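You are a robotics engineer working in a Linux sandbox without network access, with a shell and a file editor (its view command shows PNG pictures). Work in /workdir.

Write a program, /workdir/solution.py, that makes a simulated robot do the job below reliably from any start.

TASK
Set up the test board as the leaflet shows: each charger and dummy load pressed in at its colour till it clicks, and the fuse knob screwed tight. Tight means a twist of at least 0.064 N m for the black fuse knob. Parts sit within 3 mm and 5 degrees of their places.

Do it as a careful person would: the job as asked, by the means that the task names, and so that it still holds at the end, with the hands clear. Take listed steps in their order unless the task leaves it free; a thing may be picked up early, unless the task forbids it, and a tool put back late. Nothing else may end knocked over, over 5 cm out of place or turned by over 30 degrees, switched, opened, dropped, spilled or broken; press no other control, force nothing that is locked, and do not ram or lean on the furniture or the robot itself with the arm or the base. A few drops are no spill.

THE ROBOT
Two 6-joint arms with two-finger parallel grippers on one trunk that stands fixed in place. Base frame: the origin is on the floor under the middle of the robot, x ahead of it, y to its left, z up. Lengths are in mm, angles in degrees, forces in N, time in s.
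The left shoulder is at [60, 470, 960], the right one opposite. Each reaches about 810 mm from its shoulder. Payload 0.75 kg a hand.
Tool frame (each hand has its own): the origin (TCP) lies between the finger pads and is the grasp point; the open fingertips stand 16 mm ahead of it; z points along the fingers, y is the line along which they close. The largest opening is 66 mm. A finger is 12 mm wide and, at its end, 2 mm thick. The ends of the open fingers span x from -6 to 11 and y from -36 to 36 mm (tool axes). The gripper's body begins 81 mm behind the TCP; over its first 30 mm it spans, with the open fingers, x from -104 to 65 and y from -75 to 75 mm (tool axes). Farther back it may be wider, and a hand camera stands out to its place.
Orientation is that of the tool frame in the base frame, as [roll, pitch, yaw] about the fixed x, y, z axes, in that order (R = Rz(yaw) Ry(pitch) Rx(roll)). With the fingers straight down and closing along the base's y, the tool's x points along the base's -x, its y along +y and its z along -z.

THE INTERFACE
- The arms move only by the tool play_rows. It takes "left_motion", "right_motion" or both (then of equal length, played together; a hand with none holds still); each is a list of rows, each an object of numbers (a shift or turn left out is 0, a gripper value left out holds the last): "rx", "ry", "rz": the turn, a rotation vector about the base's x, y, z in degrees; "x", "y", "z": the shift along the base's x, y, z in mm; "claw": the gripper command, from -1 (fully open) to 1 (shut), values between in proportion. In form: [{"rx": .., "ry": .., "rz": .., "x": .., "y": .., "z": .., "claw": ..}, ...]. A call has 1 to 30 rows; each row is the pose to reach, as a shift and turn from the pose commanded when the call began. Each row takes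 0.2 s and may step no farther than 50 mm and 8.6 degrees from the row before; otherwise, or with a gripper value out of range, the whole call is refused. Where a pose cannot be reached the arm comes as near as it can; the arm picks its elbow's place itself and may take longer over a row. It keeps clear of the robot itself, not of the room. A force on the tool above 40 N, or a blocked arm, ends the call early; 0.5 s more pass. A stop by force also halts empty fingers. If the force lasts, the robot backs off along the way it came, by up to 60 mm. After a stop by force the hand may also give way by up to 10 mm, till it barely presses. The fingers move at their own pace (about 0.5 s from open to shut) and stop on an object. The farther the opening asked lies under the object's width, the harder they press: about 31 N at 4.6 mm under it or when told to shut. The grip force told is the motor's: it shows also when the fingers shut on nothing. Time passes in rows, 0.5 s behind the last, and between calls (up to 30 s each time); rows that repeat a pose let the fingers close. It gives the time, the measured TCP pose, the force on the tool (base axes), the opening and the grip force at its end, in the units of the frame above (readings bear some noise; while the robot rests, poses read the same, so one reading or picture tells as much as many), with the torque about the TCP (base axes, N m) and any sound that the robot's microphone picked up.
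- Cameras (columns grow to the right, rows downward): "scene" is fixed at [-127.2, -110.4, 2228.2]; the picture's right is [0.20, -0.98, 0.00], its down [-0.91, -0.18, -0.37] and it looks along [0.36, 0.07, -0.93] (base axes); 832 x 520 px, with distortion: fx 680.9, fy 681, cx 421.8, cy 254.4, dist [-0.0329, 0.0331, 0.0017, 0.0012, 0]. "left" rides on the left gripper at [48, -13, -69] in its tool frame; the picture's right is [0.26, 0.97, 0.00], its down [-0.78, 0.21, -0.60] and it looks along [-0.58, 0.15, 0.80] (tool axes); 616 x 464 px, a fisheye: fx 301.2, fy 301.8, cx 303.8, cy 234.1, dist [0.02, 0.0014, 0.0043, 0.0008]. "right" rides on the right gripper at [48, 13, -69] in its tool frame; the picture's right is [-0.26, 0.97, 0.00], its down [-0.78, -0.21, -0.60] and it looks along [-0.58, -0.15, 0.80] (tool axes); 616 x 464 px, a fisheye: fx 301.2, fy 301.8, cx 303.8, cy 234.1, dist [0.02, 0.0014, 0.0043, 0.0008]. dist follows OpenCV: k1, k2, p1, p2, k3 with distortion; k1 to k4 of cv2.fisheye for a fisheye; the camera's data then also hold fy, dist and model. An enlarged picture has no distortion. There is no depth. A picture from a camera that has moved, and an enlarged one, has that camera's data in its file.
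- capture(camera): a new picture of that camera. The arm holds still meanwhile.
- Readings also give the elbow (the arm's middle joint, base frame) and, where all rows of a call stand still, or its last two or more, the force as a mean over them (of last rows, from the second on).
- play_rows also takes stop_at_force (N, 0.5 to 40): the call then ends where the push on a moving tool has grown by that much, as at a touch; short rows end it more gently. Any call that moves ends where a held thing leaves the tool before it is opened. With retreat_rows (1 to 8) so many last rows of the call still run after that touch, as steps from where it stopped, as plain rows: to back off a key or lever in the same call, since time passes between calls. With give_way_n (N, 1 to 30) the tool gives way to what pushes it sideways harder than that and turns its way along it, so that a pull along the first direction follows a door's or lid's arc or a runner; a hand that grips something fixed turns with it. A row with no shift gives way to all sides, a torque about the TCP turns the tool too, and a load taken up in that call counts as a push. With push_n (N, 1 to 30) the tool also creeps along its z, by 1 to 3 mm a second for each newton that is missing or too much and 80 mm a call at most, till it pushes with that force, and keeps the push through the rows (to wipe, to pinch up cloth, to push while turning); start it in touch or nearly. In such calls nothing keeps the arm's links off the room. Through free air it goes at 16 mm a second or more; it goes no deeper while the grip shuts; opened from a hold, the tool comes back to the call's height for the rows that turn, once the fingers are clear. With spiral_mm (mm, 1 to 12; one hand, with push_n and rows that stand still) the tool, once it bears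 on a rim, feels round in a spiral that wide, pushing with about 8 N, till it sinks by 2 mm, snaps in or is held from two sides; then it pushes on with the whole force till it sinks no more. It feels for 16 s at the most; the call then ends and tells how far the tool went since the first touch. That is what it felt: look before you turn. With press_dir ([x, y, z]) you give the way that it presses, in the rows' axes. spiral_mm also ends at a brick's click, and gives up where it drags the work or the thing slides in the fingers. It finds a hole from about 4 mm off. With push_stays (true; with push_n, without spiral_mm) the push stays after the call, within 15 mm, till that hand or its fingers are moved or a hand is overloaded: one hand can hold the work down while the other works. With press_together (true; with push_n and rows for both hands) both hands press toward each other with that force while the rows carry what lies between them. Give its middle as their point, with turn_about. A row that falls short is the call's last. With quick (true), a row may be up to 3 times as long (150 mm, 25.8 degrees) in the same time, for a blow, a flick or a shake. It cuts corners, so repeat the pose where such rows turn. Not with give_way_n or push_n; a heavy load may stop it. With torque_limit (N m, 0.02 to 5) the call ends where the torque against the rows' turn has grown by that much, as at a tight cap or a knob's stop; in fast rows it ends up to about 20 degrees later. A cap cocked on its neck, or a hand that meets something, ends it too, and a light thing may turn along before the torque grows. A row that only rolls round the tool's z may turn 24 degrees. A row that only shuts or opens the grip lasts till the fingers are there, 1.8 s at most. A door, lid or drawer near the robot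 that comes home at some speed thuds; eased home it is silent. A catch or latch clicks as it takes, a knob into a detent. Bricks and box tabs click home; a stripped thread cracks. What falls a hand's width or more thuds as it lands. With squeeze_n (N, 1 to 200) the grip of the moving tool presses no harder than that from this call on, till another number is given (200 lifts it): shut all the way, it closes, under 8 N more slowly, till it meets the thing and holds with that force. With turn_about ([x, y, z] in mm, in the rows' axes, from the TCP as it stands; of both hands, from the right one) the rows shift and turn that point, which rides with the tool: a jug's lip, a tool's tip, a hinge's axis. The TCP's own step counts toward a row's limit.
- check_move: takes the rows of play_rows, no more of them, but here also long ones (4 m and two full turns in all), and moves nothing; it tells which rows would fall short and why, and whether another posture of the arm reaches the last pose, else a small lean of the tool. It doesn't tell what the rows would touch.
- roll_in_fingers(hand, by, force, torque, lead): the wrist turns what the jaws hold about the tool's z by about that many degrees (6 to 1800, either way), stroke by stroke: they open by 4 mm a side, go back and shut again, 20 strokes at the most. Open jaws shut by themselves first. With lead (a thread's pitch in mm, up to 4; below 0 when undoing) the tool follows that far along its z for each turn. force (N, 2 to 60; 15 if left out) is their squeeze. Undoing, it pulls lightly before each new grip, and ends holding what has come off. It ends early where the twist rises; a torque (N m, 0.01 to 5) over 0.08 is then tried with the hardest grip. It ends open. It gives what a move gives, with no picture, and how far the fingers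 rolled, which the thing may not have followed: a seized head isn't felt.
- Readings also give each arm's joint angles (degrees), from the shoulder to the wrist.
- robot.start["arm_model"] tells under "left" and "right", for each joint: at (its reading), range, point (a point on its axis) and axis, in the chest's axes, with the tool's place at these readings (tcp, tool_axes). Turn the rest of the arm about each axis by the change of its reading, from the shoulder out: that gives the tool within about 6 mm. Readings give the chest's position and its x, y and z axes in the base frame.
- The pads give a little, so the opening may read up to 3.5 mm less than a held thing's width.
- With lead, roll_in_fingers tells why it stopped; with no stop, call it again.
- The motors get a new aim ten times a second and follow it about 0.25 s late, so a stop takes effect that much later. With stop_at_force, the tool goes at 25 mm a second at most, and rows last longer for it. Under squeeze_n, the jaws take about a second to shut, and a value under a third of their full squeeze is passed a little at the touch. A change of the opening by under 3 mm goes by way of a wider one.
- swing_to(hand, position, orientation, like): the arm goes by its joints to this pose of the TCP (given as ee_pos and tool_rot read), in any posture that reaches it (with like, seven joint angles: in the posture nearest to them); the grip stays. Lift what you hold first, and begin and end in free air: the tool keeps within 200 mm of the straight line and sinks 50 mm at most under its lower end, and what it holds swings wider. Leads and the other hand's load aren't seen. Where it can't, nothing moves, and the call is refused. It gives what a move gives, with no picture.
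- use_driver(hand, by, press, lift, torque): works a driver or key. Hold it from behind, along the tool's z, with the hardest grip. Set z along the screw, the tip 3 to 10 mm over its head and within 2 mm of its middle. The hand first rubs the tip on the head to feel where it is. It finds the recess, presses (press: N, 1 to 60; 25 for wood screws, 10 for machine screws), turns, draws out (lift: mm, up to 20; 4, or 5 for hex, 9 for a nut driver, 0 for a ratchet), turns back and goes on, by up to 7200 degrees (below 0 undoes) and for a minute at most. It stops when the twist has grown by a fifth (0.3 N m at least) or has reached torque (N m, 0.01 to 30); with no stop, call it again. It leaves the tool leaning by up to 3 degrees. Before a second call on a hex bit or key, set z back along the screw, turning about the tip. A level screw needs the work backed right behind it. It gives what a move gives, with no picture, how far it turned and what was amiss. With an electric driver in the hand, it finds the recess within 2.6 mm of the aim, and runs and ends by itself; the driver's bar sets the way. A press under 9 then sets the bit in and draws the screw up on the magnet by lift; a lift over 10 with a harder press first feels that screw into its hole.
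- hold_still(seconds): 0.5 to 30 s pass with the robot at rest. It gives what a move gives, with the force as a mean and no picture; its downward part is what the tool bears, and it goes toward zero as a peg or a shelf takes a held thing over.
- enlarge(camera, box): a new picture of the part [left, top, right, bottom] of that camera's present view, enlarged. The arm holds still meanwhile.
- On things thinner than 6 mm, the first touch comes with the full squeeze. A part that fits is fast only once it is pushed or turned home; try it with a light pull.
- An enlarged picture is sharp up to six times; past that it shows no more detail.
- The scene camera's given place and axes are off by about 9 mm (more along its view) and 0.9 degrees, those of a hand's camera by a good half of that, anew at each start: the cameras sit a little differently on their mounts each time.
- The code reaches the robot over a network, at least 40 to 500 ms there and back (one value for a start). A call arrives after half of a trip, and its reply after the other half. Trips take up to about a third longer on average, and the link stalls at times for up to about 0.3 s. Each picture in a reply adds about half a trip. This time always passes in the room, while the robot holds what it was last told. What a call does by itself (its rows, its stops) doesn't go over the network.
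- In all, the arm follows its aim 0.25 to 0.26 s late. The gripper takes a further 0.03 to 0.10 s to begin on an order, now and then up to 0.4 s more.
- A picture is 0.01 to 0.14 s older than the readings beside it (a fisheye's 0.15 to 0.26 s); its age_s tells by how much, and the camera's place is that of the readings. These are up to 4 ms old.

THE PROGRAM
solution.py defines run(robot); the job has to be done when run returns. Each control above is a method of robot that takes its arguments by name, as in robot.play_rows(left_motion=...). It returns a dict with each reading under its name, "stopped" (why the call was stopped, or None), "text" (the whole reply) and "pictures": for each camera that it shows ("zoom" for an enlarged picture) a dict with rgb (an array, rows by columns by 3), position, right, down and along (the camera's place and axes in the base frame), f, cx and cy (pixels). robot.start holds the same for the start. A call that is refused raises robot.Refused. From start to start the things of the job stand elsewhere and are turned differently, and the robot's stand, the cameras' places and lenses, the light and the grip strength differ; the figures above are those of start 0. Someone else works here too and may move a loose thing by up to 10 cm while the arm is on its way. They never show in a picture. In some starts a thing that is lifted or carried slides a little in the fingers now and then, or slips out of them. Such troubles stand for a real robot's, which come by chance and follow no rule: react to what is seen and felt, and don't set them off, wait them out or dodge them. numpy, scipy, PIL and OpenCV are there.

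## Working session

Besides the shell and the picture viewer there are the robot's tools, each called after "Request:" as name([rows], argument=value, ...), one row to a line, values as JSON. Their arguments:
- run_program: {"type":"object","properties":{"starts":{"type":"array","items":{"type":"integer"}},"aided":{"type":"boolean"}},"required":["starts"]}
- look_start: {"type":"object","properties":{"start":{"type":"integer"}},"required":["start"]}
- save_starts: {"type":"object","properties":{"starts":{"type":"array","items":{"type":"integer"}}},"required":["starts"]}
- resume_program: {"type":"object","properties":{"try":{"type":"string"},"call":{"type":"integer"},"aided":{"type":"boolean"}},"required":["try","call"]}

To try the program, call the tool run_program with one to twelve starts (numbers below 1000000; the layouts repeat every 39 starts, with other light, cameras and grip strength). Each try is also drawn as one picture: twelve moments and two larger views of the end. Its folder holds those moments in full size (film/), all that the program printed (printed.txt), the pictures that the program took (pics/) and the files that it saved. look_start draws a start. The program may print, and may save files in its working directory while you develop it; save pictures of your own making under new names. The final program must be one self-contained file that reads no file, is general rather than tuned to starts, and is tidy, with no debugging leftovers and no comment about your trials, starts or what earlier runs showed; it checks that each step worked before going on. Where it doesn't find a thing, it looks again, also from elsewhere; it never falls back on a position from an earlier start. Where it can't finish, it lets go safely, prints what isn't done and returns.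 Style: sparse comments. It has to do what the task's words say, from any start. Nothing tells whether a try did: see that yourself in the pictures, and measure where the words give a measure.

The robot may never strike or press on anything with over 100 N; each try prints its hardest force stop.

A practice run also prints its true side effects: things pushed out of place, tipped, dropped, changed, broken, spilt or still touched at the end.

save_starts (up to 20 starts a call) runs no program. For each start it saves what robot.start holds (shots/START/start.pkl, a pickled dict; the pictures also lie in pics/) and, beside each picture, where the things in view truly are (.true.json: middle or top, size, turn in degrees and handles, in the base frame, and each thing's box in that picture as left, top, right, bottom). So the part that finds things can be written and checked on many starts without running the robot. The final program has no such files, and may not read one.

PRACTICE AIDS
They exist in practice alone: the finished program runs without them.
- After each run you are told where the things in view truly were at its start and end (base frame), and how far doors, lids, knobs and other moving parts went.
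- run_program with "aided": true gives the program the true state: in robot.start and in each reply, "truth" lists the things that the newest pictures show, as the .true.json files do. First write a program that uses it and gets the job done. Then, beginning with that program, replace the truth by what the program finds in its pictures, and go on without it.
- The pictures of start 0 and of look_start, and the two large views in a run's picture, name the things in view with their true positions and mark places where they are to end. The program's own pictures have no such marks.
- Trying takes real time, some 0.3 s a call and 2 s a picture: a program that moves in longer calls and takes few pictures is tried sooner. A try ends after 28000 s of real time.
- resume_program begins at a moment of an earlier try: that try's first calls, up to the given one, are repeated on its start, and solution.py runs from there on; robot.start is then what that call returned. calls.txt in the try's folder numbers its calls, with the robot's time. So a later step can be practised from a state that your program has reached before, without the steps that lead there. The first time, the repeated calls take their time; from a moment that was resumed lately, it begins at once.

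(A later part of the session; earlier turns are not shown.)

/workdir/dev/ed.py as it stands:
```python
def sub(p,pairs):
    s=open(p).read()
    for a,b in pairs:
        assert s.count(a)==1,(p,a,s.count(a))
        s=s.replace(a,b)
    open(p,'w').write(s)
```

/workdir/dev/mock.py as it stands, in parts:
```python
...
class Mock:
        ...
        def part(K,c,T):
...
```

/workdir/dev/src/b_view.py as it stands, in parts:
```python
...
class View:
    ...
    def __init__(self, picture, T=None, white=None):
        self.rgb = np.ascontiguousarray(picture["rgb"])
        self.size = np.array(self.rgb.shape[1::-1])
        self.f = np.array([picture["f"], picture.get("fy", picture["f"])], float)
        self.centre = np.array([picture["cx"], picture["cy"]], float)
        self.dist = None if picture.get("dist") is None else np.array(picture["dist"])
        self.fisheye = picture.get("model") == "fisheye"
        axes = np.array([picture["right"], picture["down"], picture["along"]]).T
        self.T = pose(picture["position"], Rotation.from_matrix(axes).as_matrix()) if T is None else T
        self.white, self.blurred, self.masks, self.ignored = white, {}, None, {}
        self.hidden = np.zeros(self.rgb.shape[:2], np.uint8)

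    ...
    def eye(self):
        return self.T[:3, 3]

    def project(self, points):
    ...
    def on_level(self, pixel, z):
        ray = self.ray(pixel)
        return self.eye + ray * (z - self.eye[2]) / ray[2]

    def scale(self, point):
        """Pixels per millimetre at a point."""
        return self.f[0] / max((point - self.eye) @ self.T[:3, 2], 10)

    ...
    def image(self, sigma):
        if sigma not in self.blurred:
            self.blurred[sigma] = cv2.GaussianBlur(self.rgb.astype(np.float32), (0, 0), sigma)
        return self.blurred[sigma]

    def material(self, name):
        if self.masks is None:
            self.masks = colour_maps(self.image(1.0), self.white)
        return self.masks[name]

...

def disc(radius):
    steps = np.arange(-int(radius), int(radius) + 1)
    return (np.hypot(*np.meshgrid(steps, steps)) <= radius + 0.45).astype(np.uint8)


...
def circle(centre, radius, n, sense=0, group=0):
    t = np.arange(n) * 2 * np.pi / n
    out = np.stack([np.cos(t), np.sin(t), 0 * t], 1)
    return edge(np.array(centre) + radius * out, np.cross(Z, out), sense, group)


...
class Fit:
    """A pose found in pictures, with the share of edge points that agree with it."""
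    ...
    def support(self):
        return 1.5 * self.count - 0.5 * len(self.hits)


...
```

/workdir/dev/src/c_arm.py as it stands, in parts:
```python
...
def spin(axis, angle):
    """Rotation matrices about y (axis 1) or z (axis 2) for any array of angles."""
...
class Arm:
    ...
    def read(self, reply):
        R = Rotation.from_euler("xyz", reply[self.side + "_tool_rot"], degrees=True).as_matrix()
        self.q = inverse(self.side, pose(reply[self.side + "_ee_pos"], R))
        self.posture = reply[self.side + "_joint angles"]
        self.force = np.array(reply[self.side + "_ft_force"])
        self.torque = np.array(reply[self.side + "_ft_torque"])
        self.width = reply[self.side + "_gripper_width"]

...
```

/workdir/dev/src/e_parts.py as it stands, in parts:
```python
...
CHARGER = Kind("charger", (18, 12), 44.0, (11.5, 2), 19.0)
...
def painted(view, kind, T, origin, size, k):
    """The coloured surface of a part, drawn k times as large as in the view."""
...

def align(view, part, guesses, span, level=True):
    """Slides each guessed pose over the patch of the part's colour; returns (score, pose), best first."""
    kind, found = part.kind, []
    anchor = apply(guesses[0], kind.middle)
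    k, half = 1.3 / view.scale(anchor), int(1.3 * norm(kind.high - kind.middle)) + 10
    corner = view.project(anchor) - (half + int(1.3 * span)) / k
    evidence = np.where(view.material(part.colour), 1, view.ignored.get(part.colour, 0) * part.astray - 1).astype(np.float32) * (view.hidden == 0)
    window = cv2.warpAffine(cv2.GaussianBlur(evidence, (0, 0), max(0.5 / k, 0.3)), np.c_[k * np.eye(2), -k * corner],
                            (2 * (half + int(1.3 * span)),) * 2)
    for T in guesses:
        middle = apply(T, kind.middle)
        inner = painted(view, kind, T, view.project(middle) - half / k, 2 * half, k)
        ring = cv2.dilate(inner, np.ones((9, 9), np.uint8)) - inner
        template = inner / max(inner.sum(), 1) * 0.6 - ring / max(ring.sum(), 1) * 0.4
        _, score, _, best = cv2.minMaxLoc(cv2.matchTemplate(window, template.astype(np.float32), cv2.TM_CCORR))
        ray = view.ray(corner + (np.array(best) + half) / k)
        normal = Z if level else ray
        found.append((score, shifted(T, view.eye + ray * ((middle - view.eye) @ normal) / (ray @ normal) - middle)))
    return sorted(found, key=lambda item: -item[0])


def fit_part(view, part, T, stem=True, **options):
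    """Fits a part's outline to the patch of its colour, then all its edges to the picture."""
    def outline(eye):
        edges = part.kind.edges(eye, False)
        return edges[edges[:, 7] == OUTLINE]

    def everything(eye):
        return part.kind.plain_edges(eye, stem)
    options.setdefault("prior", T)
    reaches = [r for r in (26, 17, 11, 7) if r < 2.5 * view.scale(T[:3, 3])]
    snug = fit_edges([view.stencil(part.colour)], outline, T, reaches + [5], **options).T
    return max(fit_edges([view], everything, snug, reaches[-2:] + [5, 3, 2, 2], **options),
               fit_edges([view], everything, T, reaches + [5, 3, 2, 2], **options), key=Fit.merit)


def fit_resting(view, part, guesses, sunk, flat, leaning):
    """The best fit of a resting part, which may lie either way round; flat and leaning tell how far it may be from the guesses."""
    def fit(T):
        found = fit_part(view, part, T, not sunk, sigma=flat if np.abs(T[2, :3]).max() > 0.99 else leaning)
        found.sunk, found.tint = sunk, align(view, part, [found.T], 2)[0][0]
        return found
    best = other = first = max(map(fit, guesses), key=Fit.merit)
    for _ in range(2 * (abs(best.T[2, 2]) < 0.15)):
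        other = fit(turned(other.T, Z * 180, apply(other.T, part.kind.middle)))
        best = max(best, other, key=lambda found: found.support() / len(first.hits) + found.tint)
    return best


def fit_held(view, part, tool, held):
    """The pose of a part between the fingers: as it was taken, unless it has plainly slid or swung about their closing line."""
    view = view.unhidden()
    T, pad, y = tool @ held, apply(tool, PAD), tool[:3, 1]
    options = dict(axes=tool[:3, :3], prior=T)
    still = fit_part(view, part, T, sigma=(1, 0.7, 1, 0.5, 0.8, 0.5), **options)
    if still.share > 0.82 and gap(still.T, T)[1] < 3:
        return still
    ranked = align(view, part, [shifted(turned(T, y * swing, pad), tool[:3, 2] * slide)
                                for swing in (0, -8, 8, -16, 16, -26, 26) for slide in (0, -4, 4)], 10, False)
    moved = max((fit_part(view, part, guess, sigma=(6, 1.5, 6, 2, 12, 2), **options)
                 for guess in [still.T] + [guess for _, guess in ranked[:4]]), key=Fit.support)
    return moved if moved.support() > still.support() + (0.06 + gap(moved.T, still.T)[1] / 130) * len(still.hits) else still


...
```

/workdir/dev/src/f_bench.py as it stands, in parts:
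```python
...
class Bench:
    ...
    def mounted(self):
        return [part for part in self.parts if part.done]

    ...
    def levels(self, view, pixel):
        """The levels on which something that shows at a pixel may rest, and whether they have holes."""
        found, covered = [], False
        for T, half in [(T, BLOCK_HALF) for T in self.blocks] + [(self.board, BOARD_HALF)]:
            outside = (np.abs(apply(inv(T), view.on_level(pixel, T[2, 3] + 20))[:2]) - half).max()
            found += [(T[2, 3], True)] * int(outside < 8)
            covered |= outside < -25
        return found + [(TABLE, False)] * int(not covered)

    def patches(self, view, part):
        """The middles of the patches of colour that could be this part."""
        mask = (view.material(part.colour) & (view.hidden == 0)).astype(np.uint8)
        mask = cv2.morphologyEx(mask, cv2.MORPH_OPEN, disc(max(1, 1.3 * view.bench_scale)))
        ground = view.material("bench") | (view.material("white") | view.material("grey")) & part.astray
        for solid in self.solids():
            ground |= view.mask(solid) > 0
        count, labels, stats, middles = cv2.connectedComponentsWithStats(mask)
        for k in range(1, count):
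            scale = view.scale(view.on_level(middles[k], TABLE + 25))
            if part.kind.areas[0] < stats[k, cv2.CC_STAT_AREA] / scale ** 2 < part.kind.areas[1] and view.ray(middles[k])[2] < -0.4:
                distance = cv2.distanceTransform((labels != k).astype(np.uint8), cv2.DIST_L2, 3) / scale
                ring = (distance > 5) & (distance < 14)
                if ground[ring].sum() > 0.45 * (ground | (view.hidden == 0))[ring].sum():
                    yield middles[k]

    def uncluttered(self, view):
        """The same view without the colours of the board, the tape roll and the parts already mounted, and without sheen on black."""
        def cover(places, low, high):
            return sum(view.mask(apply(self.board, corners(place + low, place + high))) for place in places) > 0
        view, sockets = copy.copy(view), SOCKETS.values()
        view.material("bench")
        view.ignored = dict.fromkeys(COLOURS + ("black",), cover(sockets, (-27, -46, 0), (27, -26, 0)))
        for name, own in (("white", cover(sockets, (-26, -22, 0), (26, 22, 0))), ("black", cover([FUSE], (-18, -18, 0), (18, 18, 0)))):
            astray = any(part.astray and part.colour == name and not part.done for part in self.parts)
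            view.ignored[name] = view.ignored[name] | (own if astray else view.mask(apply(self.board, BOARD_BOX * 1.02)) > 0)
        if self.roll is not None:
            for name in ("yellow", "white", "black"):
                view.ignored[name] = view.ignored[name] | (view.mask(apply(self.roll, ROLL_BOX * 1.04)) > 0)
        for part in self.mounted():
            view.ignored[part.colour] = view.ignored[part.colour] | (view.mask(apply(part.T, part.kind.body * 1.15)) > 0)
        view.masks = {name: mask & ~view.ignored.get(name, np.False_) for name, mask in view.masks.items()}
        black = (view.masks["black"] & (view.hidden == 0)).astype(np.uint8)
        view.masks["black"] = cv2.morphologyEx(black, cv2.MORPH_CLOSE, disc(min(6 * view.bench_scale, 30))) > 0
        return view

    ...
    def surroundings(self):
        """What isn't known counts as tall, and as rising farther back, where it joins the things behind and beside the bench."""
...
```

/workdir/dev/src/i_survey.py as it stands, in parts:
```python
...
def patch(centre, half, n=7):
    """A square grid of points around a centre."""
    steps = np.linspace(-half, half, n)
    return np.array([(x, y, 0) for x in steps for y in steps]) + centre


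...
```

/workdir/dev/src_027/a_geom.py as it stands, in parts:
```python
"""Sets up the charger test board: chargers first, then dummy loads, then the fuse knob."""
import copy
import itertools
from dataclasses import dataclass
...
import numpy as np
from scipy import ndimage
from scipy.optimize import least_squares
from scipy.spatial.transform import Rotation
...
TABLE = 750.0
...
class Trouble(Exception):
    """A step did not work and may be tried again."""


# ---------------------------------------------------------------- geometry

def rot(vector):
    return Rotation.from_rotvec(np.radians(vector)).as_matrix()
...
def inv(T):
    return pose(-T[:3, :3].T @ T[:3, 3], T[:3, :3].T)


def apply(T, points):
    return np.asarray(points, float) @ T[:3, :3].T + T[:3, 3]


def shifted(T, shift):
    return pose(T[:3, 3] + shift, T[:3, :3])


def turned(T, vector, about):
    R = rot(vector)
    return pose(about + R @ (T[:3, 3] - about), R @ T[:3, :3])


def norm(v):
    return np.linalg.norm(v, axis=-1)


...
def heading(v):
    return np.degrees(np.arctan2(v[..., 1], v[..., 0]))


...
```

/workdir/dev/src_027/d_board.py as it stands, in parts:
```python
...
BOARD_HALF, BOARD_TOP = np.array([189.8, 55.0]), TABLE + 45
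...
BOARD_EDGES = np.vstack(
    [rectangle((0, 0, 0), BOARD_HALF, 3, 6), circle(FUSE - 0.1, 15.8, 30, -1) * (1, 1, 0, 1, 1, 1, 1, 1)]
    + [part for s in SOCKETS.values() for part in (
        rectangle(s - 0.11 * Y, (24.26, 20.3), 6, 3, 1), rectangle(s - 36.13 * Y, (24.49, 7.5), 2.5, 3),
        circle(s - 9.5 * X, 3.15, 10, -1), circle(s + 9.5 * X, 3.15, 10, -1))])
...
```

View /workdir/v/a.png

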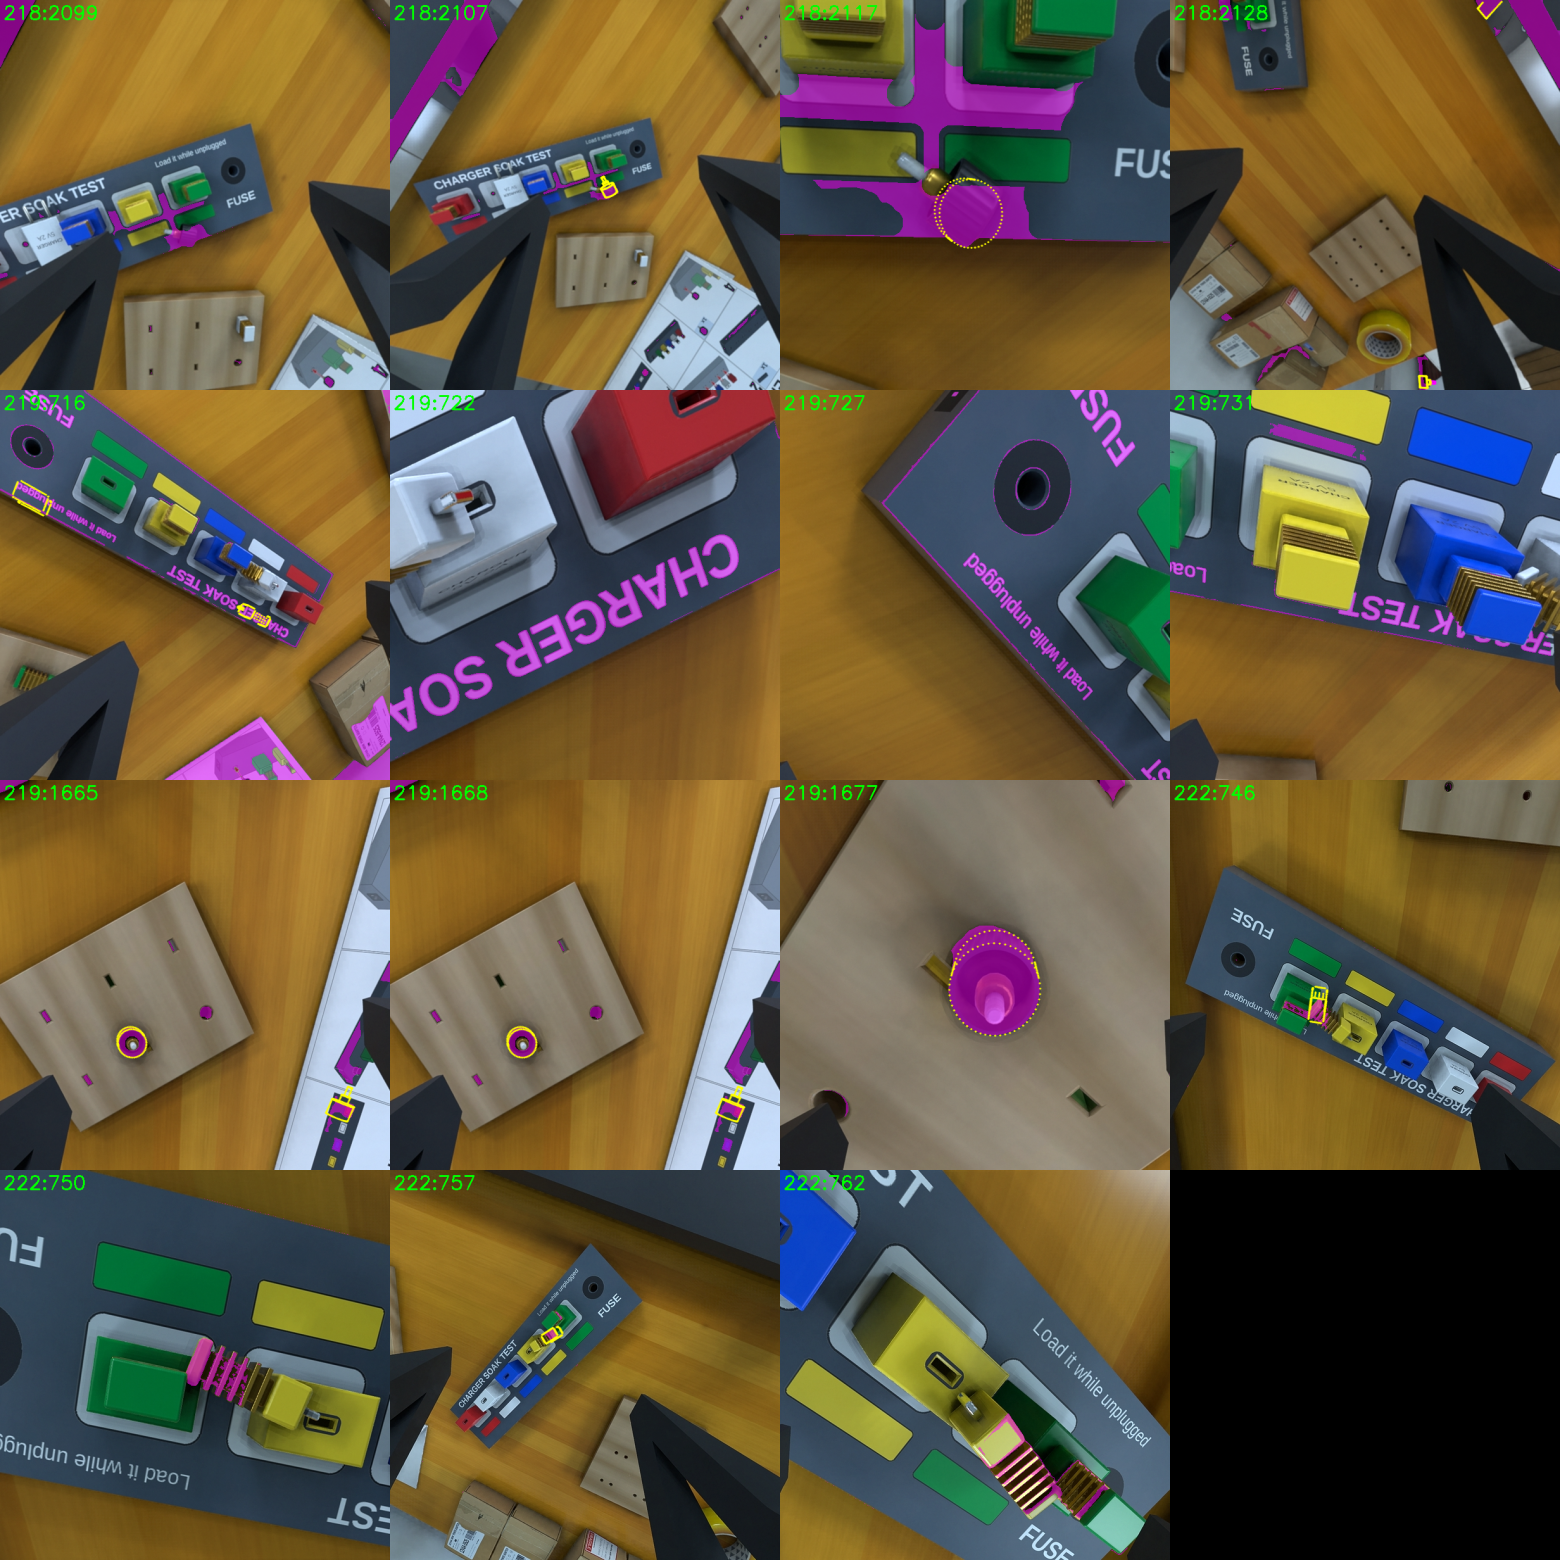

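```bash
cd /workdir/dev; cp -r src src_045; PYTHONPATH=. python3 - <<'E'
from ed import sub
sub('src/a_geom.py',[('''    """A step did not work and may be tried again."""
''','''    """A step did not work and may be tried again."""


class NoWay(Trouble):
    """An arm has not moved, for want of a clear way."""
'''),("import copy\n","import contextlib\nimport copy\n")])
sub('src/b_view.py',[("self.white, self.blurred, self.masks, self.ignored = white, {}, None, {}","self.white, self.blurred, self.masks, self.ignored, self.novel = white, {}, None, {}, None"),
('''def disc(radius):''','''def oriented_steps(view, known, scale):
    """For each of eight directions, how much a new edge of that direction stands out from its surroundings."""
    slopes = np.stack([cv2.Sobel(np.log(view.image(0.3 * scale) + 10), -1, *order) for order in ((1, 0), (0, 1))], -1) * scale / 8
    familiar = view.hidden.copy()
    for pixel in view.project(known[:, :3]):
        cv2.circle(familiar, np.clip(pixel, -99, 999).round().astype(int), int(1.5 * scale), 1, -1)
    steps = []
    for axes in spin(2, np.arange(8) * 22.5)[:, :2, :2]:
        along, across = np.moveaxis(np.linalg.norm(slopes @ axes.astype(np.float32), axis=2), -1, 0)
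        step = cv2.dilate(np.clip((across - 2 * along) / 0.06, 0, 1) * (familiar == 0), disc(scale))
        steps.append(cv2.GaussianBlur(step, (0, 0), 0.7 * scale) - cv2.blur(step, (int(14 * scale),) * 2))
    return steps


def disc(radius):''')])
s=open('src/e_parts.py').read(); i=s.index('def align('); j=s.index('def fit_part(')
s=s[:i]+'''def align(view, part, guesses, span, level=True):
    """Slides each guessed pose over the patch of the part's colour; returns (score, pose), best first.

    For a part that is astray, edges count as well, since it may lie on something of its own colour."""
    kind, found = part.kind, []
    anchor = apply(guesses[0], kind.middle)
    k, half, reach = 1.3 / view.scale(anchor), int(1.3 * norm(kind.high - kind.middle)) + 10, int(1.3 * span)
    corner = view.project(anchor) - (half + reach) / k

    def window(image, rim=0):
        return cv2.warpAffine(image, np.c_[k * np.eye(2), rim - k * corner], (2 * (half + reach + rim),) * 2)
    evidence = np.where(view.material(part.colour), 1, view.ignored.get(part.colour, 0) * part.astray - 1) * (view.hidden == 0)
    colour = window(cv2.GaussianBlur(evidence.astype(np.float32), (0, 0), max(0.5 / k, 0.3)))
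    steps = None
    if part.astray and view.novel is not None:
        steps = sliding_window_view(np.array([window(step, 20) for step in view.novel]), (2 * reach + 1,) * 2, (1, 2))
    for T in guesses:
        middle = apply(T, kind.middle)
        origin = view.project(middle) - half / k
        inner = painted(view, kind, T, origin, 2 * half, k)
        ring = cv2.dilate(inner, np.ones((9, 9), np.uint8)) - inner
        template = inner / max(inner.sum(), 1) * 0.6 - ring / max(ring.sum(), 1) * 0.4
        scores = cv2.matchTemplate(colour, template.astype(np.float32), cv2.TM_CCORR)
        if steps is not None:
            edges = kind.edges(apply(inv(T), view.eye))[::2]
            pixels = view.project(apply(T, edges[:, :3]))
            ways = np.round(heading(view.project(apply(T, edges[:, :3] + edges[:, 3:6])) - pixels) / 22.5).astype(int) % 8
            x, y = np.clip(np.round((pixels - origin) * k + 20).astype(int), 0, 2 * half + 39).T
            scores = 0.6 * scores + 1.2 * steps[ways, y, x].mean(0)
        _, score, _, best = cv2.minMaxLoc(scores)
        ray = view.ray(corner + (np.array(best) + half) / k)
        normal = Z if level else ray
        found.append((score, shifted(T, view.eye + ray * ((middle - view.eye) @ normal) / (ray @ normal) - middle)))
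    return sorted(found, key=lambda item: -item[0])


'''+s[j:]
i=s.index('def fit_resting('); j=s.index('def fit_held(')
s=s[:i]+'''def fit_resting(view, part, guesses, sunk, flat, leaning):
    """The best fit of a resting part, either way round; flat and leaning tell how far it may be from the guesses."""
    kind = part.kind

    def fit(T, sunk):
        found = fit_part(view, part, T, not sunk, sigma=flat if np.abs(T[2, :3]).max() > 0.99 else leaning)
        found.sunk, found.tint = sunk, align(view, part, [found.T], 2)[0][0]
        return found
    best = other = first = max((fit(T, sunk) for T in guesses), key=Fit.merit)
    for _ in range(2 if abs(first.T[2, 2]) < 0.15 else int(first.T[2, 2] > 0.9)):
        twin, ray = other.T @ turned(np.eye(4), Y * 180, kind.middle), apply(other.T, kind.middle) - view.eye
        drop = apply(other.T, kind.body if sunk else kind.hull)[:, 2].min() - apply(twin, kind.hull)[:, 2].min()
        other = fit(shifted(twin, ray / ray[2] * drop), False)
        best = max(best, other, key=lambda found: found.support() / len(first.hits) + found.tint)
    return best


'''+s[j:]
open('src/e_parts.py','w').write(s)
sub('src/a_geom.py',[("from scipy import ndimage\n","from numpy.lib.stride_tricks import sliding_window_view\nfrom scipy import ndimage\n")])
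sub('src/f_bench.py',[('''        return found + [(TABLE, False)] * int(not covered)
''','''        tops = [apply(part.T, Z * CHARGER.height) for part in self.mounted() if part.kind is CHARGER]
        found += [(top[2], False) for top in tops if norm(view.on_level(pixel, top[2] + 8) - top) < 36][:1]
        return found + [(TABLE, False)] * int(not covered)
'''),
('''            if part.kind.areas[0] < stats[k, cv2.CC_STAT_AREA] / scale ** 2 < part.kind.areas[1] and view.ray(middles[k])[2] < -0.4:
''','''            on_bench = view.ray(middles[k])[2] < -0.4 and np.all(np.abs(view.on_level(middles[k], TABLE + 25)[:2] - (520, 0)) < (340, 640))
            if part.kind.areas[0] < stats[k, cv2.CC_STAT_AREA] / scale ** 2 < part.kind.areas[1] and on_bench:
'''),
('''                    yield middles[k]
''','''                    yield middles[k]
        if part.astray and view.novel is not None and view.bench_scale > 2:
            spots = patch(view.on_level(view.size / 2, BOARD_TOP + 15), 45, 4)
            yield from view.project(spots[np.all(np.abs(apply(inv(self.board), spots)[:, :2]) < BOARD_HALF + 10, 1)])
'''),
('''        black = (view.masks["black"] & (view.hidden == 0)).astype(np.uint8)
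''','''        if view.novel is None and view.bench_scale > 1 and any(part.astray and not part.done for part in self.parts):
            known = [apply(self.board, BOARD_EDGES[:, :3] + shift * BOARD_EDGES[:, 3:6]) for shift in (-1, 1)]
            known += [apply(part.T, part.kind.edges(apply(inv(part.T), view.eye), False)[:, :3]) for part in self.mounted()]
            view.novel = oriented_steps(view, np.vstack(known), view.scale(view.on_level(view.size / 2, BOARD_TOP)))
        black = (view.masks["black"] & (view.hidden == 0)).astype(np.uint8)
''')])
E
python3 t96.py 2>&1 | cut -c1-230
```

```text
Still running in the background as job /tmp/bash_jobs.1000/262dab869720 (pid 22240).
```

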